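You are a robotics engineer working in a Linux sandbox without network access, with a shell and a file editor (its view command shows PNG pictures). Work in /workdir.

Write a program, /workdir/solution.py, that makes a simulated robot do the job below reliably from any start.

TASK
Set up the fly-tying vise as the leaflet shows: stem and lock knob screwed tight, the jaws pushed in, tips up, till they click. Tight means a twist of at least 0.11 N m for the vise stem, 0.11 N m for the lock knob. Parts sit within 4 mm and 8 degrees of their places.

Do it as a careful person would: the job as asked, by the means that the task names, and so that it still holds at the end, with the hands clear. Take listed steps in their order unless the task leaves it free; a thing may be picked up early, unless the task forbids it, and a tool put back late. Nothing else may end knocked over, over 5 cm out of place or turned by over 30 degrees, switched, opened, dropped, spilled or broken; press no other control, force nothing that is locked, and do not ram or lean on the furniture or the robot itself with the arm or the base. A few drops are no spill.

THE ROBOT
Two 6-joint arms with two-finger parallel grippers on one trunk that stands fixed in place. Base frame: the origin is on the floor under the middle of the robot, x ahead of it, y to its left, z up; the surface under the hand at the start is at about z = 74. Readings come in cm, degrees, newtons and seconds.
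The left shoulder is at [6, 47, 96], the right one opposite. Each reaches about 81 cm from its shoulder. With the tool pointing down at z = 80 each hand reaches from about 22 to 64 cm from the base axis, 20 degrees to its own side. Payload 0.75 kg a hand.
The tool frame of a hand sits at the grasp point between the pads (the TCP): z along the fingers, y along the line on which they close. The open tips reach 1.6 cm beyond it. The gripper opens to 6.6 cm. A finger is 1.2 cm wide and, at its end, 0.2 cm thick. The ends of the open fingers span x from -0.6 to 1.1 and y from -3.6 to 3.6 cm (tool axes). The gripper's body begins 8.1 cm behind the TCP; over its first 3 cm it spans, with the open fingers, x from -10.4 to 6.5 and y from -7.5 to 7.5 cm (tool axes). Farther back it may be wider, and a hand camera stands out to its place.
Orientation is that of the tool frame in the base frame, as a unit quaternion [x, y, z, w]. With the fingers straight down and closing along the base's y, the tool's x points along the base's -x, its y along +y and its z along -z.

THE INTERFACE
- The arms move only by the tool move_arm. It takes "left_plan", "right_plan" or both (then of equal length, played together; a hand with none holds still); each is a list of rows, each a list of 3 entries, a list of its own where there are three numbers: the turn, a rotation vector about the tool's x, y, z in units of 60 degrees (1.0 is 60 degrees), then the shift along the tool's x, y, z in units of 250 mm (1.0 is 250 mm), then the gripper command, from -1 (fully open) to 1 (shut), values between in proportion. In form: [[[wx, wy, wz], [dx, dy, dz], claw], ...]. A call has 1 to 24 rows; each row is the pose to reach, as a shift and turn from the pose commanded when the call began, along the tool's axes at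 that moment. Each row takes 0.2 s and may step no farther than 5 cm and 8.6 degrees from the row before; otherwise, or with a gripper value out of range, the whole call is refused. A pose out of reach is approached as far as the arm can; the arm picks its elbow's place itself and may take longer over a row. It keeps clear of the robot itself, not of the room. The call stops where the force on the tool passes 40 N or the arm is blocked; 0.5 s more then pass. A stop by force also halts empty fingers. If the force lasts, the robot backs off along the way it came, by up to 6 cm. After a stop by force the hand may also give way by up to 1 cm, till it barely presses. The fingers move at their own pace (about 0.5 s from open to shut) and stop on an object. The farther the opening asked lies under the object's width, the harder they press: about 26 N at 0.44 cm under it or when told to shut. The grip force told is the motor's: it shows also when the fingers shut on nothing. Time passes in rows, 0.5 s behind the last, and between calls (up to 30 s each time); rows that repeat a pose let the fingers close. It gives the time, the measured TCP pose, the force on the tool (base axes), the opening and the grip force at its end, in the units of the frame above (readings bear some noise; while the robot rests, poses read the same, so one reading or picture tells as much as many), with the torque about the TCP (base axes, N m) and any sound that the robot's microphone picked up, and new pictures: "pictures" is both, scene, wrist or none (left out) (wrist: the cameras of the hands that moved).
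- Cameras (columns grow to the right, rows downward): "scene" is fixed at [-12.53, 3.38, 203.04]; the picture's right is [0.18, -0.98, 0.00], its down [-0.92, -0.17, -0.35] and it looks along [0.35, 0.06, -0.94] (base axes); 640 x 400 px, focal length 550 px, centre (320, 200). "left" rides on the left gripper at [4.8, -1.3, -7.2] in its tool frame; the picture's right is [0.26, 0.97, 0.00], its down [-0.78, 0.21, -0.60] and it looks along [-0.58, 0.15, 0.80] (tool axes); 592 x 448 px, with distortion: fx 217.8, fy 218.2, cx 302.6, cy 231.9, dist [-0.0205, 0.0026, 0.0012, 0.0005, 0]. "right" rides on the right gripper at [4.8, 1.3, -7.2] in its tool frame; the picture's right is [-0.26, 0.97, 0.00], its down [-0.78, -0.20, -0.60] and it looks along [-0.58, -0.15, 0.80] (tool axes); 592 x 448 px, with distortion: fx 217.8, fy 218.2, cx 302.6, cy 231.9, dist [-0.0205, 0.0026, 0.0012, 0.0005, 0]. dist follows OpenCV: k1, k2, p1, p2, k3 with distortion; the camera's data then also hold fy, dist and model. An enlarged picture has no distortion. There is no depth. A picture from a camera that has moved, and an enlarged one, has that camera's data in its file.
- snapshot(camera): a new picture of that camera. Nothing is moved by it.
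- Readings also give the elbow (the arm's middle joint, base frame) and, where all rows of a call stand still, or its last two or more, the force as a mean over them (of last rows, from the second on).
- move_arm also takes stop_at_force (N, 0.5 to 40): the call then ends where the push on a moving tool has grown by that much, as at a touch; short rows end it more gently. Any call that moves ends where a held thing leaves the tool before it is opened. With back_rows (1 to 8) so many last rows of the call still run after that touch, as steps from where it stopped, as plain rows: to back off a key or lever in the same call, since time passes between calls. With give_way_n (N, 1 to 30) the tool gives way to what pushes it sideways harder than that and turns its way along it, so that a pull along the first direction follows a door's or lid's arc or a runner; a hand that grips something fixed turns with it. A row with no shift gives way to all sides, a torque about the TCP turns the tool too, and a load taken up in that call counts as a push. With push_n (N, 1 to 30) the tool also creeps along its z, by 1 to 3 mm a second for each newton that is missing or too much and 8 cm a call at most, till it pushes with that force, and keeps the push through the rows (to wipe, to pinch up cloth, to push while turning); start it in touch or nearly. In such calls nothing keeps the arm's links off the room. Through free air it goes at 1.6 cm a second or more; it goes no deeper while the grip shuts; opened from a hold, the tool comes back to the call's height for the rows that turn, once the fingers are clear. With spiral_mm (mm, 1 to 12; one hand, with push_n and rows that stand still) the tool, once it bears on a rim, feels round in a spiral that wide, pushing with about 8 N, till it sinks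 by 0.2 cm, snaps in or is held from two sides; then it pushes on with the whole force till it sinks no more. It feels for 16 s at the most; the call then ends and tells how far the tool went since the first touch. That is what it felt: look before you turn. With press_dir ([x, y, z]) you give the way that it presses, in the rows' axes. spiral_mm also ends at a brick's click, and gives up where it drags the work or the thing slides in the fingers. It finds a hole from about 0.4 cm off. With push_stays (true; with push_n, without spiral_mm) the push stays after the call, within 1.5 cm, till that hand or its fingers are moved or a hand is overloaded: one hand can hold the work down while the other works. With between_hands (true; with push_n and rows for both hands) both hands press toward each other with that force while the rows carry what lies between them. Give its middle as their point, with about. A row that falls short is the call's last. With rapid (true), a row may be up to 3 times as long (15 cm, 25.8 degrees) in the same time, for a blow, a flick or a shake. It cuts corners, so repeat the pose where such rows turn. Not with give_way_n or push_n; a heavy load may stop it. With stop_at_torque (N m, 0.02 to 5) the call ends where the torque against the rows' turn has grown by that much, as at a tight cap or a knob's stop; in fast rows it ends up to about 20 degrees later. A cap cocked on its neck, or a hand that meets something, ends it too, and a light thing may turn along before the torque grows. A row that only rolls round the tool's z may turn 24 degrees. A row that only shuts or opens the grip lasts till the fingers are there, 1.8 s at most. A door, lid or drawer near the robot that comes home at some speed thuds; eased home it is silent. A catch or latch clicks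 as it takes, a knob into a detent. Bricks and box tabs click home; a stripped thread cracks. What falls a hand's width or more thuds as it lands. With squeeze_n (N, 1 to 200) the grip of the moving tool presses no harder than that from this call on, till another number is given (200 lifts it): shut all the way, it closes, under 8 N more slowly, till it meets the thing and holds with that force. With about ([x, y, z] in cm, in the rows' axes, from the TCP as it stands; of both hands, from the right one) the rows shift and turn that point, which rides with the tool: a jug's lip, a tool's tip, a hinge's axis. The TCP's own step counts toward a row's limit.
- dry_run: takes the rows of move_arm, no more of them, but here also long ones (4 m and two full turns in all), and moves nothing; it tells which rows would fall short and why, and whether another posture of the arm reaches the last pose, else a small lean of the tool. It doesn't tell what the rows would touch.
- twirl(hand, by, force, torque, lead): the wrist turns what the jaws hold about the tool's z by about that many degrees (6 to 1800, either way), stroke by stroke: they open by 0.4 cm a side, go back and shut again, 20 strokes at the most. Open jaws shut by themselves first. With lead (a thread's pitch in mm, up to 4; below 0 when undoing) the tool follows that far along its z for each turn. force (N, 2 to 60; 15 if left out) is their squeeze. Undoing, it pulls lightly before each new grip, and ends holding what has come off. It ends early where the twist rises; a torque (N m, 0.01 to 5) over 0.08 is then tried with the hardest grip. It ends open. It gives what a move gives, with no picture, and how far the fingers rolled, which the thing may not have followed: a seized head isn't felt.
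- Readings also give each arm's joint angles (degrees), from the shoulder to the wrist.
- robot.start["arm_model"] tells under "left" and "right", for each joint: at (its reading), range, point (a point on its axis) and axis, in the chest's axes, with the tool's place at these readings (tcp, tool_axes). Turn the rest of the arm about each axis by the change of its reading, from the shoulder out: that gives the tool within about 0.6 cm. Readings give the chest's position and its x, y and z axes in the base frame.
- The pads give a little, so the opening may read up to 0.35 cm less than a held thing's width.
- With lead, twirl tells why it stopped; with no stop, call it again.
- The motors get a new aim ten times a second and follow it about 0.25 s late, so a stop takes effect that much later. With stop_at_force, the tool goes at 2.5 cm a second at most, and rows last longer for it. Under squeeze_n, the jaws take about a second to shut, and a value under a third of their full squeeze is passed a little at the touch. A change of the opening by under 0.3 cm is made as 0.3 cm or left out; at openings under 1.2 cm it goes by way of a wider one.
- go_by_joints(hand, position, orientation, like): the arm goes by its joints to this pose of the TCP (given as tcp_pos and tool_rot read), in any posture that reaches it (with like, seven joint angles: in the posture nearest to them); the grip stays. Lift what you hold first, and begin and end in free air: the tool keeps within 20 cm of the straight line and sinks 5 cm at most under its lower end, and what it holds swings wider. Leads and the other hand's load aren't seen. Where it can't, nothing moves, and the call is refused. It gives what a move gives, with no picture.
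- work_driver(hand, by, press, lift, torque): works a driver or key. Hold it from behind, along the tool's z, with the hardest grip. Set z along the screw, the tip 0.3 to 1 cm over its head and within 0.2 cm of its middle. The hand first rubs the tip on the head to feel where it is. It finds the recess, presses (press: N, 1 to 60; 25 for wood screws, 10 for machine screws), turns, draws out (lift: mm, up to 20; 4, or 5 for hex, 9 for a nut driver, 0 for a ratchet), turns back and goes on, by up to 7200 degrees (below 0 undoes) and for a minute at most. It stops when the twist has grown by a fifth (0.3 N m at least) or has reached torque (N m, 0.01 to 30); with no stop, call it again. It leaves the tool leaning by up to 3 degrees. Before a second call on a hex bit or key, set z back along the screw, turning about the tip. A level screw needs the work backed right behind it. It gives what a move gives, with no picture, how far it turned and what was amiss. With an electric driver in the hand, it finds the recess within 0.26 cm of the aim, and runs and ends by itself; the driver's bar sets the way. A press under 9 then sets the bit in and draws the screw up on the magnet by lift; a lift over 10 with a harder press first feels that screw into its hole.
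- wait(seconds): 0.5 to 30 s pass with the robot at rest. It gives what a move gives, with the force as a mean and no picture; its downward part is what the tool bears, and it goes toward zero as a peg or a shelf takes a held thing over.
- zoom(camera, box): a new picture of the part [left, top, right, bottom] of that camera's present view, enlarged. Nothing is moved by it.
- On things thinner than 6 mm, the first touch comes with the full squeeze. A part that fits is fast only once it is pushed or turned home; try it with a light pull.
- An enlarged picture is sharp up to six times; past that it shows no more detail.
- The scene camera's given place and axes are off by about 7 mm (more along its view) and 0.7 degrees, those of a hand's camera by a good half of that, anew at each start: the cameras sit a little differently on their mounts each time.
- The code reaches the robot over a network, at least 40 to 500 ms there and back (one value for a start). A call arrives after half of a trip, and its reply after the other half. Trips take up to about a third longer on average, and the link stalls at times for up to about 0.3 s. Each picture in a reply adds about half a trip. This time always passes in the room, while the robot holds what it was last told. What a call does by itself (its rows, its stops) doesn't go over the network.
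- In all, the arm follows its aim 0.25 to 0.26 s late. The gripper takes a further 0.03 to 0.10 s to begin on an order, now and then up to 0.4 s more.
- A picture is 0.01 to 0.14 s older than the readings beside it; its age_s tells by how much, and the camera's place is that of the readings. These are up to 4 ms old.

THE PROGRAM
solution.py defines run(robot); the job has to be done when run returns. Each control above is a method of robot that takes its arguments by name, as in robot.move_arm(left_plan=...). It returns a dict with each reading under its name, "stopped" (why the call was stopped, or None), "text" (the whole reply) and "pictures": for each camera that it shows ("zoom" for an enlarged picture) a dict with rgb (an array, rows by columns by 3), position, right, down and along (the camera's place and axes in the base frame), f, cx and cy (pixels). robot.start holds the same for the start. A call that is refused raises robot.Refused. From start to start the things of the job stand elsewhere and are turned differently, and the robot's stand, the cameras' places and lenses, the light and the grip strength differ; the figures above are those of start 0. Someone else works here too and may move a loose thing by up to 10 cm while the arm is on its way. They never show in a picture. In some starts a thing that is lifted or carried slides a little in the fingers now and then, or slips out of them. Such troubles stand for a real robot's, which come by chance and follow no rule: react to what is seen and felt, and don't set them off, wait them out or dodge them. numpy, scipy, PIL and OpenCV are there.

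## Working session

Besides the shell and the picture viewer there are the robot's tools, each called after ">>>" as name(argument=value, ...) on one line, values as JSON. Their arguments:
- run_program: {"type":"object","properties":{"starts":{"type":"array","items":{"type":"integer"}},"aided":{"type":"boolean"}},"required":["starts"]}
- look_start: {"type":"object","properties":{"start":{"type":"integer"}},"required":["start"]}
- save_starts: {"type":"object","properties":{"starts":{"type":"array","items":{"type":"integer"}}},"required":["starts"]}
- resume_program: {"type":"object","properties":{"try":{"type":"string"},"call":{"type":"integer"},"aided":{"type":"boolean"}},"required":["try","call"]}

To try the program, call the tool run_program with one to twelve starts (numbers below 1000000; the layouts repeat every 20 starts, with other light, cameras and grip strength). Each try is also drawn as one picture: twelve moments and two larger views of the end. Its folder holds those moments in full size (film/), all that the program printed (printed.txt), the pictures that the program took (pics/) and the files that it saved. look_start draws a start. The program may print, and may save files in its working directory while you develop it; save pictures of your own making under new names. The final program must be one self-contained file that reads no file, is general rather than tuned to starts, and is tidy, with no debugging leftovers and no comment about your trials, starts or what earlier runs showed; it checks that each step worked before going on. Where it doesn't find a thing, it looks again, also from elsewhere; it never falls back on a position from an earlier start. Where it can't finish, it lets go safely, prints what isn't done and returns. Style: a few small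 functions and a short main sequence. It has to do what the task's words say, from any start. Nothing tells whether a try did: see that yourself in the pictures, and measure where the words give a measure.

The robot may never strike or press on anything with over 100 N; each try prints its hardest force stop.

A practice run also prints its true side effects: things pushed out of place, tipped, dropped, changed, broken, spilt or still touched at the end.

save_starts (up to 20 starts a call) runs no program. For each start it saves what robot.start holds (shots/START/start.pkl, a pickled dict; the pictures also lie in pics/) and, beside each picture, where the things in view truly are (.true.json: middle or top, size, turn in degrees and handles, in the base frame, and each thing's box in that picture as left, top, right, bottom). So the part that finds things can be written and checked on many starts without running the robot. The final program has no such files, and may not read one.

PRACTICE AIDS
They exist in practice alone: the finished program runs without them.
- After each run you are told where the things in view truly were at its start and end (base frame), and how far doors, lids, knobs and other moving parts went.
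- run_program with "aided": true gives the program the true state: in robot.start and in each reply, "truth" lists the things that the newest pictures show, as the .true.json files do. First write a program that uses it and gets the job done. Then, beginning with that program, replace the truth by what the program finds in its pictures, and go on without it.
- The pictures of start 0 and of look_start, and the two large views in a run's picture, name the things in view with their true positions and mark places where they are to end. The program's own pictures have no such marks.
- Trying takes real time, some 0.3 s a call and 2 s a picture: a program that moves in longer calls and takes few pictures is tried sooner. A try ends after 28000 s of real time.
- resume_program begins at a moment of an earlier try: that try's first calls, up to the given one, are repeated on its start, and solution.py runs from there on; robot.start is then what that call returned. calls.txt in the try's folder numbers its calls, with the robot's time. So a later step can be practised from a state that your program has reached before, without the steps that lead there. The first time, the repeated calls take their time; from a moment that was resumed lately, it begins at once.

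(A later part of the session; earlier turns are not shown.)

```bash
cd /workdir; grep -v ' look ' runs/041_start5/log.txt | sed 's/{.*//' | cut -c1-230
```

```text
[308 625s] straddle [ 0.12  0.1  -0.03  0.13 -0.03  0.05] [-0.05  0.01 -0.01  0.13 -1.13  0.14]  TRUE ped (44.6 13.2 75.4; 4.0) knob [-0.01 -0.02 19.9 ] yaw 43 tilt 0
[308 625s] == strokes 6 1 200 True True
[312 632s]   open   hand [49.35 13.6  94.84] centre in tool [-0.02 -0.01] gap 3.94 grip 0.0 F [ 3.1 -3.1  0.2] tq -0.01 knob ([48.6, 13.5, 93.9], -133.0, 0) ped ([44.6, 13.2, 75.4], 4.0, 0)
[313 634s]   shut   hand [49.46 13.62 94.87] centre in tool [0.06 0.07] gap 2.23 grip 25.5 F [ 2.1 -0.9 -0.2] tq 0.01 knob ([48.6, 13.6, 93.9], -133.0, 0) ped ([44.7, 13.3, 75.4], 4.0, 0)
[315 638s]   end    hand [49.71 13.69 94.84] centre in tool [-0.19  0.23] gap 2.23 grip 25.7 F [ 3.4 -3.1 -0.8] tq 0.04 knob ([48.6, 13.6, 93.8], -41.0, 0) ped ([44.7, 13.3, 75.4], 4.0, 0)
[318 644s]   open   hand [49.6  13.79 95.02] centre in tool [0.04 0.05] gap 4.03 grip 0.1 F [ 0.6 -0.4  0.3] tq 0.0 knob ([48.7, 13.6, 93.8], -42.0, 0) ped ([44.7, 13.3, 75.4], 4.0, 0)
[319 645s]   shut   hand [49.62 13.79 95.01] centre in tool [0.05 0.06] gap 2.23 grip 25.6 F [ 2.8 -3.2  2.7] tq 0.02 knob ([48.6, 13.6, 93.8], -42.0, 0) ped ([44.7, 13.3, 75.4], 4.0, 0)
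[321 650s]   end    hand [49.58 13.74 94.95] centre in tool [ 0.01 -0.01] gap 2.23 grip 25.6 F [ 3.3 -3.   1.3] tq 0.04 knob ([48.7, 13.6, 93.7], 48.0, 0) ped ([44.7, 13.3, 75.4], 4.0, 0)
[324 656s]   open   hand [49.54 13.85 94.96] centre in tool [ 0.08 -0.1 ] gap 3.94 grip 0.0 F [-1.6 -0.2 -1. ] tq 0.03 knob ([48.7, 13.6, 93.7], 48.0, 0) ped ([44.7, 13.3, 75.4], 4.0, 0)
[325 657s]   shut   hand [49.61 13.84 94.96] centre in tool [ 0.1  -0.02] gap 2.23 grip 25.9 F [0.3 0.  0.4] tq -0.01 knob ([48.6, 13.6, 93.7], 48.0, 0) ped ([44.7, 13.3, 75.4], 4.0, 0)
[327 662s]   end    hand [49.51 13.79 94.92] centre in tool [0.07 0.01] gap 2.23 grip 25.9 F [-1.2  1.5 -0.3] tq 0.07 knob ([48.6, 13.6, 93.7], 139.0, 0) ped ([44.7, 13.3, 75.4], 4.0, 0)
[330 668s]   open   hand [49.59 13.85 94.95] centre in tool [ 0.09 -0.03] gap 3.94 grip 0.2 F [ 2.2 -0.6  1. ] tq -0.02 knob ([48.7, 13.6, 93.7], 138.0, 0) ped ([44.7, 13.3, 75.4], 4.0, 0)
[331 669s]   shut   hand [49.64 13.9  94.99] centre in tool [ 0.16 -0.01] gap 2.23 grip 26.1 F [-0.3  0.8  0.8] tq 0.07 knob ([48.7, 13.7, 93.7], 138.0, 0) ped ([44.7, 13.3, 75.4], 5.0, 0)
[333 674s]   end    hand [49.51 13.84 94.92] centre in tool [0.08 0.05] gap 2.23 grip 26.3 F [-0.1 -0.2 -2.8] tq 0.02 knob ([48.7, 13.7, 93.6], -132.0, 0) ped ([44.7, 13.3, 75.4], 5.0, 0)
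[337 682s]   open   hand [49.65 13.81 94.92] centre in tool [0.04 0.05] gap 3.94 grip 0.1 F [ 1.5 -3.1  0.6] tq -0.02 knob ([48.7, 13.7, 93.6], -132.0, 0) ped ([44.7, 13.3, 75.4], 5.0, 0)
[338 683s]   shut   hand [49.66 13.83 94.89] centre in tool [0.06 0.05] gap 2.23 grip 26.7 F [-0.1 -1.2  1.2] tq 0.02 knob ([48.7, 13.6, 93.6], -132.0, 0) ped ([44.7, 13.3, 75.4], 4.0, 0)
[340 688s]   end    hand [49.58 13.83 94.8 ] centre in tool [0.07 0.02] gap 2.23 grip 26.0 F [0.2 0.4 0.4] tq 0.0 knob ([48.7, 13.7, 93.5], -42.0, 0) ped ([44.7, 13.3, 75.4], 4.0, 0)
[343 694s]   open   hand [49.58 13.88 94.67] centre in tool [ 0.05 -0.09] gap 3.94 grip 0.2 F [ 3.4 -2.3  0.5] tq 0.02 knob ([48.7, 13.7, 93.5], -42.0, 0) ped ([44.7, 13.3, 75.4], 4.0, 0)
[344 695s]   shut   hand [49.63 13.89 94.68] centre in tool [ 0.08 -0.06] gap 2.23 grip 26.1 F [ 2.6 -2.   0.4] tq -0.01 knob ([48.7, 13.7, 93.5], -42.0, 0) ped ([44.7, 13.4, 75.4], 5.0, 0)
[346 700s]   end    hand [49.56 13.84 94.6 ] centre in tool [ 0.04 -0.  ] gap 2.23 grip 26.1 F [ 3.6 -2.5  2.4] tq 0.02 knob ([48.7, 13.7, 93.4], 48.0, 0) ped ([44.7, 13.4, 75.4], 5.0, 0)
[347 701s]   done   hand [49.56 13.91 94.42] centre in tool [0.07 0.06] gap 3.94 grip 0.2 F [ 4.1 -2.7  0.5] tq 0.05 knob ([48.7, 13.7, 93.4], 48.0, 0) ped ([44.7, 13.4, 75.4], 5.0, 0)
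[347 701s] == strokes 5 -1 7 True True
[351 707s]   open   hand [49.59 13.91 94.67] centre in tool [0.05 0.08] gap 3.94 grip 0.0 F [ 3.3 -1.6  0.5] tq -0.01 knob ([48.7, 13.7, 93.4], 48.0, 0) ped ([44.7, 13.4, 75.4], 5.0, 0)
[352 709s]   shut   hand [49.45 13.92 94.48] centre in tool [0.17 0.02] gap 2.29 grip 7.9 F [ 1.1 -1.5  0.6] tq -0.03 knob ([48.7, 13.7, 93.4], 48.0, 0) ped ([44.7, 13.4, 75.4], 5.0, 0)
[354 714s]   end    hand [49.82 14.42 94.57] centre in tool [ 0.61 -0.08] gap 2.29 grip 7.7 F [0.5 0.5 0.4] tq -0.03 knob ([48.8, 14.1, 93.5], -44.0, 0) ped ([44.8, 13.6, 75.4], 7.0, 0)
[358 722s]   open   hand [49.52 13.96 94.72] centre in tool [0.05 0.07] gap 4.00 grip 0.0 F [ 0.6 -0.2 -0.7] tq 0.03 knob ([48.8, 14.1, 93.5], -44.0, 0) ped ([44.8, 13.6, 75.4], 7.0, 0)
[359 724s]   shut   hand [49.65 14.24 94.64] centre in tool [0.05 0.38] gap 2.29 grip 6.9 F [-0.1  1.2  0.9] tq -0.03 knob ([48.8, 14.1, 93.5], -43.0, 0) ped ([44.8, 13.6, 75.4], 7.0, 0)
[361 728s]   end    hand [49.79 14.3  94.68] centre in tool [0.11 0.04] gap 2.29 grip 7.0 F [ 0.  -0.4  0.2] tq -0.04 knob ([48.8, 14.1, 93.6], -133.0, 0) ped ([44.8, 13.6, 75.4], 7.0, 0)
[365 737s]   open   hand [49.79 14.21 94.72] centre in tool [-0.05  0.03] gap 4.00 grip 0.1 F [ 3.8 -3.  -0.6] tq -0.01 knob ([48.8, 14.1, 93.6], -132.0, 0) ped ([44.8, 13.6, 75.4], 7.0, 0)
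[366 739s]   shut   hand [49.71 14.25 94.77] centre in tool [0.05 0.04] gap 2.29 grip 7.7 F [ 0.3 -0.4  0.4] tq -0.02 knob ([48.8, 14.1, 93.6], -132.0, 0) ped ([44.8, 13.6, 75.4], 7.0, 0)
[368 744s]   end    hand [49.71 14.24 94.84] centre in tool [-0.02 -0.04] gap 2.29 grip 7.2 F [-0.2 -0.5 -0.9] tq 0.0 knob ([48.8, 14.1, 93.7], 137.0, 0) ped ([44.8, 13.6, 75.4], 7.0, 0)
[372 752s]   open   hand [49.72 14.21 94.9 ] centre in tool [-0.02 -0.04] gap 4.00 grip 0.0 F [ 0.3 -1.1 -0.2] tq 0.03 knob ([48.8, 14.1, 93.7], 138.0, 0) ped ([44.8, 13.6, 75.4], 7.0, 0)
[373 754s]   shut   hand [49.69 14.24 94.82] centre in tool [ 0.02 -0.02] gap 2.29 grip 6.7 F [ 3.1 -1.9  2.2] tq -0.03 knob ([48.8, 14.1, 93.7], 138.0, 0) ped ([44.8, 13.6, 75.4], 7.0, 0)
[375 758s]   end    hand [49.73 14.26 94.94] centre in tool [0.04 0.01] gap 2.29 grip 6.5 F [ 1.1 -1.   0.5] tq -0.02 knob ([48.8, 14.1, 93.7], 48.0, 0) ped ([44.8, 13.6, 75.4], 7.0, 0)
[378 764s]   open   hand [49.64 14.37 94.81] centre in tool [0.12 0.1 ] gap 4.00 grip 0.0 F [ 1.6 -0.8 -0.1] tq 0.0 knob ([48.8, 14.1, 93.7], 48.0, 0) ped ([44.8, 13.6, 75.4], 7.0, 0)
[379 767s]   shut   hand [49.53 14.32 94.79] centre in tool [0.2 0. ] gap 2.29 grip 7.4 F [-1.2  0.7 -0.5] tq -0.07 knob ([48.8, 14.1, 93.7], 48.0, 0) ped ([44.8, 13.6, 75.4], 7.0, 0)
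[381 771s]   end    hand [49.76 14.47 94.91] centre in tool [ 0.23 -0.06] gap 2.29 grip 7.0 F [ 4.  -3.3  0.4] tq -0.06 knob ([48.8, 14.3, 93.8], -42.0, 0) ped ([44.9, 13.7, 75.4], 8.0, 0)
[382 772s]   done   hand [49.7  14.47 94.91] centre in tool [ 0.21 -0.05] gap 4.00 grip 0.0 F [ 1.9 -1.5  0.4] tq -0.02 knob ([48.8, 14.3, 93.8], -42.0, 0) ped ([44.9, 13.7, 75.4], 8.0, 0)
[382 772s] == strokes 5 1 7 True True
[385 776s]   open   hand [49.59 14.53 94.93] centre in tool [ 0.21 -0.18] gap 4.00 grip 0.2 F [-0.6  0.5  0. ] tq 0.02 knob ([48.8, 14.3, 93.8], -42.0, 0) ped ([44.9, 13.7, 75.4], 8.0, 0)
[386 778s]   shut   hand [49.77 14.48 95.06] centre in tool [0.24 0.  ] gap 2.29 grip 6.2 F [0.  1.  0.4] tq 0.02 knob ([48.8, 14.3, 93.8], -41.0, 0) ped ([44.9, 13.7, 75.4], 8.0, 0)
[388 783s]   end    hand [49.74 14.43 95.01] centre in tool [0.   0.19] gap 2.29 grip 5.4 F [ 1.4 -0.3  0.6] tq 0.08 knob ([48.8, 14.3, 93.7], 50.0, 0) ped ([44.9, 13.7, 75.4], 8.0, 0)
[394 796s]   open   hand [49.75 14.45 94.85] centre in tool [0.02 0.01] gap 4.00 grip 0.2 F [ 0.8 -1.2 -0.7] tq 0.0 knob ([48.8, 14.3, 93.7], 50.0, 0) ped ([44.9, 13.7, 75.4], 8.0, 0)
[395 798s]   shut   hand [49.79 14.49 94.87] centre in tool [0.07 0.02] gap 2.29 grip 8.0 F [-1.  -0.1  0.1] tq 0.03 knob ([48.8, 14.3, 93.7], 50.0, 0) ped ([44.9, 13.7, 75.4], 8.0, 0)
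[397 803s]   end    hand [49.71 14.45 94.82] centre in tool [0.05 0.01] gap 2.29 grip 7.2 F [ 1.9 -1.6  1.1] tq 0.03 knob ([48.8, 14.3, 93.7], 140.0, 0) ped ([44.9, 13.7, 75.4], 8.0, 0)
[400 808s]   open   hand [49.81 14.46 94.98] centre in tool [0.04 0.03] gap 4.00 grip 0.0 F [ 1.2 -0.9 -0.5] tq 0.04 knob ([48.8, 14.3, 93.7], 140.0, 0) ped ([44.9, 13.7, 75.4], 8.0, 0)
[401 811s]   shut   hand [49.76 14.39 95.04] centre in tool [-0.04  0.02] gap 2.29 grip 6.8 F [ 1.4 -2.3  1.7] tq 0.05 knob ([48.8, 14.3, 93.7], 140.0, 0) ped ([44.9, 13.7, 75.4], 8.0, 0)
[403 816s]   end    hand [49.83 14.43 94.99] centre in tool [-0.05  0.03] gap 2.29 grip 7.2 F [ 1.4 -2.1  1.9] tq 0.04 knob ([48.8, 14.3, 93.6], -129.0, 0) ped ([44.9, 13.7, 75.4], 8.0, 0)
[407 824s]   open   hand [49.71 14.56 94.76] centre in tool [ 0.07 -0.12] gap 3.97 grip 0.0 F [-3.   2.2 -1.6] tq 0.0 knob ([48.8, 14.3, 93.6], -129.0, 0) ped ([44.9, 13.7, 75.4], 8.0, 0)
[408 826s]   shut   hand [49.82 14.54 94.9 ] centre in tool [ 0.09 -0.01] gap 2.29 grip 7.0 F [1.6 0.2 1.1] tq 0.03 knob ([48.8, 14.3, 93.6], -130.0, 0) ped ([44.9, 13.7, 75.4], 8.0, 0)
[410 831s]   end    hand [49.72 14.45 94.89] centre in tool [ 0.05 -0.03] gap 2.29 grip 7.5 F [-2.8  0.9 -4.2] tq 0.06 knob ([48.8, 14.3, 93.5], -40.0, 0) ped ([44.9, 13.7, 75.4], 8.0, 0)
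[413 837s]   open   hand [49.81 14.51 94.92] centre in tool [0.09 0.  ] gap 4.00 grip 0.1 F [-2.5  3.  -1.4] tq 0.04 knob ([48.8, 14.3, 93.5], -40.0, 0) ped ([44.9, 13.7, 75.4], 8.0, 0)
[414 839s]   shut   hand [49.82 14.44 94.96] centre in tool [0.04 0.04] gap 2.29 grip 7.1 F [-1.5  1.8  1. ] tq 0.06 knob ([48.9, 14.3, 93.5], -40.0, 0) ped ([44.9, 13.7, 75.4], 8.0, 0)
[416 844s]   end    hand [49.79 14.45 94.92] centre in tool [0.03 0.03] gap 2.29 grip 6.3 F [-0.5  1.1  0.3] tq 0.05 knob ([48.8, 14.3, 93.4], 50.0, 0) ped ([44.9, 13.7, 75.4], 8.0, 0)
[417 845s]   done   hand [49.77 14.51 95.  ] centre in tool [0.07 0.04] gap 4.00 grip 0.0 F [-3.2  2.1 -1.8] tq 0.03 knob ([48.8, 14.3, 93.4], 50.0, 0) ped ([44.9, 13.7, 75.4], 8.0, 0)
[417 845s] == strokes 5 -1 200 True False
[420 848s]   open   hand [49.83 14.43 95.05] centre in tool [-0.02  0.  ] gap 4.00 grip 0.1 F [ 0.3 -1.3 -0.3] tq 0.0 knob ([48.8, 14.3, 93.4], 50.0, 0) ped ([44.9, 13.7, 75.4], 8.0, 0)
[421 850s]   shut   hand [49.83 14.43 95.06] centre in tool [-0.02  0.  ] gap 2.23 grip 25.8 F [0.4 0.4 0.2] tq 0.0 knob ([48.8, 14.3, 93.4], 50.0, 0) ped ([44.9, 13.7, 75.4], 8.0, 0)
[422 853s]   end    hand [49.78 14.4  95.11] centre in tool [-0.05 -0.02] gap 2.23 grip 25.7 F [ 1.9 -2.3  4.9] tq 0.0 knob ([48.8, 14.3, 93.5], -41.0, 0) ped ([44.9, 13.7, 75.4], 8.0, 0)
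[427 864s]   open   hand [49.91 14.47 94.82] centre in tool [-0.08  0.07] gap 3.94 grip 0.0 F [-0.3  0.1 -1. ] tq 0.02 knob ([48.8, 14.3, 93.5], -41.0, 0) ped ([44.9, 13.7, 75.4], 8.0, 0)
[428 865s]   shut   hand [49.78 14.45 94.86] centre in tool [ 0.02 -0.  ] gap 2.23 grip 26.0 F [ 1.3 -1.5  0.1] tq -0.02 knob ([48.9, 14.3, 93.5], -41.0, 0) ped ([44.9, 13.7, 75.4], 8.0, 0)
[429 869s]   end    hand [49.78 14.46 94.94] centre in tool [ 0.01 -0.03] gap 2.23 grip 26.6 F [-1.5  1.5  0.4] tq 0.02 knob ([48.8, 14.3, 93.6], -132.0, 0) ped ([44.9, 13.7, 75.4], 8.0, 0)
[432 874s]   open   hand [49.79 14.5  95.17] centre in tool [0.01 0.06] gap 3.94 grip 0.1 F [-2.6  1.4 -0.4] tq -0.04 knob ([48.8, 14.3, 93.6], -131.0, 0) ped ([44.9, 13.7, 75.4], 8.0, 0)
[433 876s]   shut   hand [49.98 14.37 95.09] centre in tool [-0.22  0.01] gap 2.23 grip 26.3 F [ 2.2 -4.   1.4] tq 0.05 knob ([48.8, 14.3, 93.6], -131.0, 0) ped ([44.9, 13.7, 75.4], 8.0, 0)
[434 879s]   end    hand [49.67 14.25 95.13] centre in tool [-0.24 -0.01] gap 2.23 grip 25.7 F [-0.8 -0.4  0.7] tq -0.04 knob ([48.8, 14.3, 93.7], 138.0, 0) ped ([44.9, 13.7, 75.4], 8.0, 0)
[440 892s]   open   hand [49.79 14.43 95.26] centre in tool [-0.03 -0.02] gap 3.94 grip 0.1 F [-1.1  0.6 -0.4] tq 0.0 knob ([48.8, 14.3, 93.7], 138.0, 0) ped ([44.9, 13.7, 75.4], 8.0, 0)
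[441 894s]   shut   hand [49.94 14.36 95.22] centre in tool [-0.2  -0.02] gap 2.23 grip 26.2 F [ 1.7 -2.   2.5] tq 0.01 knob ([48.8, 14.3, 93.7], 138.0, 0) ped ([44.9, 13.7, 75.4], 8.0, 0)
[442 897s]   end    hand [49.72 14.3  95.3 ] centre in tool [-0.15  0.02] gap 2.23 grip 25.9 F [ 0.5 -1.1  0.2] tq -0.07 knob ([48.8, 14.3, 93.7], 48.0, 0) ped ([44.9, 13.7, 75.4], 8.0, 0)
[447 908s]   open   hand [49.9  14.38 95.13] centre in tool [-0.13 -0.  ] gap 4.03 grip 0.1 F [-0.8 -0.3 -0.4] tq 0.01 knob ([48.8, 14.3, 93.7], 48.0, 0) ped ([44.9, 13.7, 75.4], 8.0, 0)
[448 909s]   shut   hand [49.92 14.37 95.12] centre in tool [-0.15 -0.  ] gap 2.23 grip 25.8 F [ 1.7 -2.   0.8] tq 0.02 knob ([48.8, 14.3, 93.7], 48.0, 0) ped ([44.9, 13.7, 75.4], 8.0, 0)
[449 912s]   end    hand [49.74 14.32 95.22] centre in tool [-0.12  0.01] gap 2.23 grip 25.8 F [-3.3  1.6  0.9] tq -0.06 knob ([48.8, 14.3, 93.8], -42.0, 0) ped ([44.9, 13.8, 75.4], 8.0, 0)
[450 914s]   done   hand [49.88 14.22 95.21] centre in tool [-0.15  0.17] gap 3.94 grip 0.1 F [ 1.4 -1.2  1.2] tq -0.02 knob ([48.8, 14.3, 93.8], -42.0, 0) ped ([44.9, 13.8, 75.4], 8.0, 0)
[450 914s] == strokes 9 1 7 True False
[454 919s]   open   hand [49.65 14.48 94.77] centre in tool [-0.01 -0.15] gap 3.94 grip 0.0 F [-1.1  1.  -1.4] tq 0.02 knob ([48.8, 14.3, 93.8], -42.0, 0) ped ([44.9, 13.8, 75.4], 8.0, 0)
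[455 922s]   shut   hand [49.78 14.45 94.88] centre in tool [ 0.01 -0.02] gap 2.29 grip 4.6 F [ 2.9 -1.5  1.6] tq 0.01 knob ([48.8, 14.3, 93.8], -42.0, 0) ped ([44.9, 13.8, 75.4], 8.0, 0)
[456 925s]   end    hand [49.79 14.47 94.89] centre in tool [0.01 0.03] gap 2.29 grip 4.2 F [ 0.8 -1.2  0. ] tq 0.08 knob ([48.8, 14.3, 93.7], 52.0, 0) ped ([44.9, 13.8, 75.4], 8.0, 0)
[459 931s]   open   hand [49.71 14.57 94.99] centre in tool [ 0.06 -0.12] gap 4.00 grip 0.1 F [-3.   1.6 -1.1] tq 0.04 knob ([48.8, 14.3, 93.7], 51.0, 0) ped ([44.9, 13.8, 75.4], 8.0, 0)
[460 933s]   shut   hand [49.8 14.5 95. ] centre in tool [ 0.03 -0.01] gap 2.29 grip 7.2 F [ 2.  -2.5  0.7] tq 0.04 knob ([48.8, 14.3, 93.7], 51.0, 0) ped ([44.9, 13.8, 75.4], 8.0, 0)
[461 936s]   end    hand [49.71 14.47 94.95] centre in tool [ 0.06 -0.03] gap 2.29 grip 7.1 F [-1.3  0.9  0.2] tq 0.04 knob ([48.8, 14.3, 93.7], 141.0, 0) ped ([44.9, 13.8, 75.4], 8.0, 0)
[464 942s]   open   hand [49.77 14.54 95.07] centre in tool [ 0.08 -0.05] gap 4.00 grip 0.1 F [-0.2 -1.  -0.1] tq 0.04 knob ([48.8, 14.3, 93.7], 141.0, 0) ped ([44.9, 13.8, 75.4], 8.0, 0)
[465 944s]   shut   hand [49.84 14.55 95.1 ] centre in tool [0.13 0.02] gap 2.29 grip 7.1 F [ 2.2 -1.2  0.8] tq 0.0 knob ([48.8, 14.3, 93.7], 141.0, 0) ped ([44.9, 13.8, 75.4], 8.0, 0)
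[466 948s]   end    hand [49.7  14.47 95.08] centre in tool [ 0.1  -0.01] gap 2.29 grip 7.4 F [-2.   1.6 -0.1] tq 0.04 knob ([48.8, 14.3, 93.6], -130.0, 0) ped ([44.9, 13.8, 75.4], 8.0, 0)
[470 956s]   open   hand [49.75 14.57 94.66] centre in tool [ 0.11 -0.1 ] gap 4.00 grip 0.1 F [ 1.5 -0.8 -0.4] tq -0.01 knob ([48.8, 14.3, 93.6], -130.0, 0) ped ([44.9, 13.8, 75.4], 8.0, 0)
[471 958s]   shut   hand [49.78 14.53 94.7 ] centre in tool [ 0.09 -0.05] gap 2.29 grip 7.1 F [ 1.8 -1.6  0.2] tq 0.02 knob ([48.8, 14.3, 93.6], -130.0, 0) ped ([44.9, 13.8, 75.4], 8.0, 0)
[472 962s]   end    hand [49.78 14.45 94.75] centre in tool [-0.04  0.01] gap 2.29 grip 7.0 F [-1.  -0.3  0.1] tq 0.01 knob ([48.8, 14.3, 93.5], -40.0, 0) ped ([44.9, 13.8, 75.4], 8.0, 0)
[475 968s]   open   hand [49.72 14.46 95.19] centre in tool [-0.01 -0.02] gap 4.00 grip 0.0 F [-3.2  1.8 -1.3] tq 0.05 knob ([48.8, 14.3, 93.5], -40.0, 0) ped ([44.9, 13.8, 75.4], 8.0, 0)
[476 970s]   shut   hand [49.8  14.49 95.53] centre in tool [0.04 0.04] gap 2.29 grip 6.7 F [ 0.  -0.7  1.2] tq -0.01 knob ([48.8, 14.3, 93.5], -40.0, 0) ped ([44.9, 13.8, 75.4], 8.0, 0)
[477 974s]   end    hand [49.73 14.44 95.39] centre in tool [ 0.04 -0.03] gap 2.29 grip 7.2 F [-2.6  2.6  0.7] tq 0.05 knob ([48.8, 14.3, 93.4], 50.0, 0) ped ([44.9, 13.8, 75.4], 8.0, 0)
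[481 982s]   open   hand [49.73 14.5  94.89] centre in tool [ 0.06 -0.06] gap 4.00 grip 0.1 F [-1.8  2.1 -1.6] tq 0.04 knob ([48.8, 14.3, 93.4], 50.0, 0) ped ([44.9, 13.8, 75.4], 8.0, 0)
[482 984s]   shut   hand [49.79 14.46 94.98] centre in tool [0.05 0.  ] gap 2.29 grip 6.7 F [ 1.8 -0.1  0. ] tq -0.01 knob ([48.8, 14.3, 93.4], 50.0, 0) ped ([44.9, 13.8, 75.4], 8.0, 0)
[483 987s]   end    hand [49.81 14.44 94.95] centre in tool [-0.03  0.04] gap 2.29 grip 7.4 F [ 0.3  0.1 -0.4] tq 0.03 knob ([48.9, 14.3, 93.4], 141.0, 0) ped ([44.9, 13.8, 75.4], 8.0, 0)
[486 993s]   open   hand [49.73 14.45 94.91] centre in tool [-0.02 -0.05] gap 4.00 grip 0.1 F [-1.7  1.1 -0.9] tq 0.05 knob ([48.8, 14.3, 93.4], 140.0, 0) ped ([44.9, 13.8, 75.4], 8.0, 0)
[487 996s]   shut   hand [49.77 14.43 95.04] centre in tool [-0.02 -0.01] gap 2.29 grip 7.4 F [-3.   0.7  0. ] tq 0.03 knob ([48.8, 14.3, 93.4], 140.0, 0) ped ([44.9, 13.8, 75.4], 8.0, 0)
[488 999s]   end    hand [49.8  14.45 95.02] centre in tool [-0.02  0.  ] gap 2.29 grip 7.3 F [-3.3  0.7 -0.3] tq 0.06 knob ([48.8, 14.3, 93.3], -129.0, 0) ped ([44.9, 13.8, 75.4], 8.0, 0)
[491 1005s]   open   hand [49.83 14.4  95.26] centre in tool [-0.03  0.07] gap 3.97 grip 0.1 F [-3.3  1.2 -0.7] tq 0.04 knob ([48.8, 14.3, 93.3], -130.0, 0) ped ([44.9, 13.8, 75.4], 8.0, 0)
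[492 1007s]   shut   hand [49.77 14.32 95.46] centre in tool [-0.13  0.05] gap 2.29 grip 6.9 F [-0.8  0.3  1.3] tq 0.01 knob ([48.9, 14.3, 93.3], -131.0, 0) ped ([44.9, 13.8, 75.4], 8.0, 0)
[493 1011s]    stop at 
[493 1011s]    ! move_arm stopped in row 12 (left hand): the held thing left the tool; the commanded pose is now the measured one ['stopped in row 12 (left hand): the held thing left the tool; the commanded pose is now the measure
```

```bash
cd /workdir; for d in runs/03[4-9]_start*; do echo "$d: $(awk '/CHECKPOINT stem_3/{f=1} f&&/ turn /{a[++n]=$4":"$6"/"$12} /tight stem/{for(i=n-6;i<=n;i++) printf "%s ",a[i]; exit}' $d/log.txt) | $(grep -m1 'hand yaw' $d/log.txt | cut -d']' -f2) | ins $(grep -m1 straddle $d/log.txt | sed 's/.*yaw/yaw/') -> $(grep -m1 'tight stem' $d/log.txt | sed 's/.* stem \[[^]]*\] yaw \([-0-9]*\).*/\1/') idle $(grep -m1 ' turn ' $d/log.txt | awk '{print $8}')"; done; for d in runs/03[6-9]_start*; do echo "$d: $(awk '/CHECKPOINT knob_in/{f=1} f&&/ turn /{a[++n]=$4":"$6} /tight knob/{for(i=n-11;i<=n;i++) printf "%s ",a[i]; exit}' $d/log.txt)"; done
```

```text
runs/034_start0: 1398:0.02/0.73 1412:-0.02/0.73 1426:0.05/0.73 1440:0.12/0.73 1444:0.14/0.73 1448:0.16/0.73 1452:0.17/0.73  |  hand yaw -8.3 | ins yaw 90 tilt 0 -> 85 idle 0.01
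runs/034_start4: 1384:0.05/0.70 1398:0.05/0.70 1412:0.06/0.70 1426:0.14/0.70 1430:0.14/0.70 1434:0.21/0.70 1438:0.22/0.70  |  hand yaw 1.0 | ins yaw -94 tilt 0 -> -91 idle 0.02
runs/035_start19:  |  IN hand yaw -4.1 z 92.94 gap 2.41 [ 0.  -0.4  1.  | ins yaw -94 tilt 0 ->  idle 0.03
runs/035_start20:  |  IN hand yaw -4.4 z 92.97 gap 2.43 [ 1.3 -0.1  1.2 | ins yaw 85 tilt 0 ->  idle 0.04
runs/036_start0:  |  IN hand yaw -3.0 z 92.96 gap 2.39 [-0.2 -0.5  0.6 | ins yaw 87 tilt 0 ->  idle 0.01
runs/036_start39:  |  IN hand yaw -4.1 z 93.01 gap 2.39 [ 1.6 -1.4 -0.2 | ins yaw -94 tilt 0 ->  idle 0.05
runs/037_start13: 1402:0.04/0.72 1416:0.04/0.72 1430:0.10/0.72 1434:0.13/0.72 1438:0.15/0.72 1442:0.17/0.72 1446:0.21/0.72  |  hand yaw -1.6 | ins yaw 86 tilt 0 -> 93 idle 0.01
runs/037_start18: 1398:0.04/0.75 1412:0.07/0.75 1416:0.06/0.75 1430:0.13/0.75 1434:0.18/0.75 1438:0.18/0.75 1442:0.19/0.75  |  hand yaw 4.7 | ins yaw -92 tilt 0 -> -85 idle 0.00
runs/037_start7: 1370:0.01/0.72 1384:0.02/0.72 1398:0.00/0.72 1412:-0.01/0.72 1426:0.05/0.72 1440:0.12/0.72 1444:0.21/0.72  |  hand yaw 0.1 | ins yaw 84 tilt 0 -> 91 idle 0.04
runs/037_start9: 1374:0.02/0.71 1388:0.02/0.71 1402:0.06/0.71 1416:0.03/0.71 1430:0.08/0.71 1434:0.18/0.71 1448:0.18/0.71  |  hand yaw -1.1 | ins yaw 174 tilt 0 -> 179 idle 0.01
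runs/038_start1: 1384:0.05/0.73 1398:0.00/0.73 1412:0.03/0.73 1426:0.04/0.73 1440:0.19/0.73 1444:0.17/0.73 1448:0.19/0.73  |  hand yaw -4.2 | ins yaw -96 tilt 0 -> -94 idle 0.03
runs/038_start2: 1384:0.02/0.75 1398:0.01/0.75 1412:0.04/0.75 1426:0.12/0.75 1430:0.13/0.75 1434:0.15/0.75 1438:0.18/0.75  |  hand yaw 7.4 | ins yaw -94 tilt 0 -> -83 idle 0.02
runs/038_start3: 1398:0.02/0.72 1412:0.03/0.72 1426:0.08/0.72 1430:0.13/0.72 1434:0.15/0.72 1438:0.13/0.72 1442:0.18/0.72  |  hand yaw 1.6 | ins yaw -7 tilt 0 -> 5 idle 0.02
runs/038_start5: 1398:0.03/0.74 1412:-0.01/0.74 1426:0.08/0.74 1430:0.14/0.74 1434:0.13/0.74 1438:0.13/0.74 1442:0.15/0.74  |  hand yaw 4.5 | ins yaw 177 tilt 0 -> -173 idle 0.04
runs/039_start3: 1398:0.02/0.72 1412:0.01/0.72 1426:0.08/0.72 1430:0.14/0.72 1434:0.15/0.72 1438:0.18/0.72 1442:0.22/0.72  |  hand yaw 0.6 | ins yaw -4 tilt 0 -> 1 idle 0.02
runs/039_start46:   202:0.05/0.72 471:-0.01/0.72 741:-0.01/0.72 1011:0.03/0.72 1196:0.23/0.72  |  hand yaw -6.1 | ins yaw 83 tilt 0 -> 84 idle 0.03
runs/039_start48: 1370:-0.01/0.73 1384:0.01/0.73 1398:0.04/0.73 1412:0.01/0.73 1426:0.07/0.73 1440:0.17/0.75 1444:0.18/0.75  |  hand yaw -2.3 | ins yaw -3 tilt 0 -> 0 idle 0.05
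runs/039_start5: 1412:-0.01/0.74 1426:0.07/0.74 1430:0.09/0.74 1434:0.13/0.74 1438:0.14/0.74 1442:0.17/0.78 1446:0.16/0.78  |  hand yaw -2.9 | ins yaw 176 tilt 0 -> -173 idle 0.04
runs/039_start50: 1384:0.01/0.74 1398:0.04/0.74 1412:0.01/0.74 1426:0.11/0.74 1430:0.12/0.74 1434:0.13/0.74 1438:0.20/0.74  |  hand yaw 4.4 | ins yaw 88 tilt 0 -> 96 idle 0.03
runs/039_start52: 1398:0.06/0.74 1412:0.02/0.74 1426:0.10/0.74 1430:0.15/0.74 1434:0.16/0.74 1438:0.17/0.74 1442:0.27/0.74  |  hand yaw 0.5 | ins yaw -93 tilt 0 -> -88 idle 0.03
runs/036_start0: 
runs/036_start39: 
runs/037_start13: 
runs/037_start18: 2414:0.11 2418:0.07 2422:0.13 2426:0.10 2430:0.16 2434:0.17 2438:0.15 2442:0.17 2446:0.13 2450:0.17 2454:0.15 2458:0.20 
runs/037_start7: 2080:0.00 2094:0.01 2108:0.01 2122:0.02 2136:0.01 2150:0.01 2164:0.08 2168:0.07 2172:0.08 2176:0.12 2180:0.17 2184:0.21 
runs/037_start9: 
runs/038_start1: 1280:-0.02 1550:0.02 1820:0.04 2090:0.03 2104:0.00 2118:0.04 2132:0.06 2146:0.03 2160:0.04 2174:0.05 2188:0.14 2192:0.22 
runs/038_start2: 1473:0.03 1743:0.03 2013:0.02 2090:0.04 2104:0.04 2118:0.07 2132:0.01 2146:0.05 2160:0.06 2174:0.15 2178:0.12 2182:0.20 
runs/038_start3: 
runs/038_start5: 
runs/039_start3: 
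runs/039_start46: 1799:0.06 2068:0.05 2090:0.04 2104:0.02 2118:0.06 2132:0.05 2146:0.03 2160:0.03 2174:0.06 2188:0.17 2192:0.17 2196:0.24 
runs/039_start48: 2047:-0.01 2090:0.03 2104:-0.04 2118:-0.03 2132:0.01 2146:-0.02 2160:0.04 2174:0.13 2178:0.08 2182:0.02 2196:0.13 2200:0.19 
runs/039_start5: 
runs/039_start50: 1540:0.02 1809:0.02 2078:0.04 2092:-0.01 2106:0.01 2120:-0.01 2134:0.00 2148:0.02 2162:0.07 2166:0.07 2170:0.05 2184:0.19 
runs/039_start52: 1281:0.02 1550:0.03 1819:0.01 2089:0.02 2103:0.04 2117:0.00 2131:0.02 2145:0.00 2159:0.07 2163:0.04 2177:0.12 2181:0.18 
```

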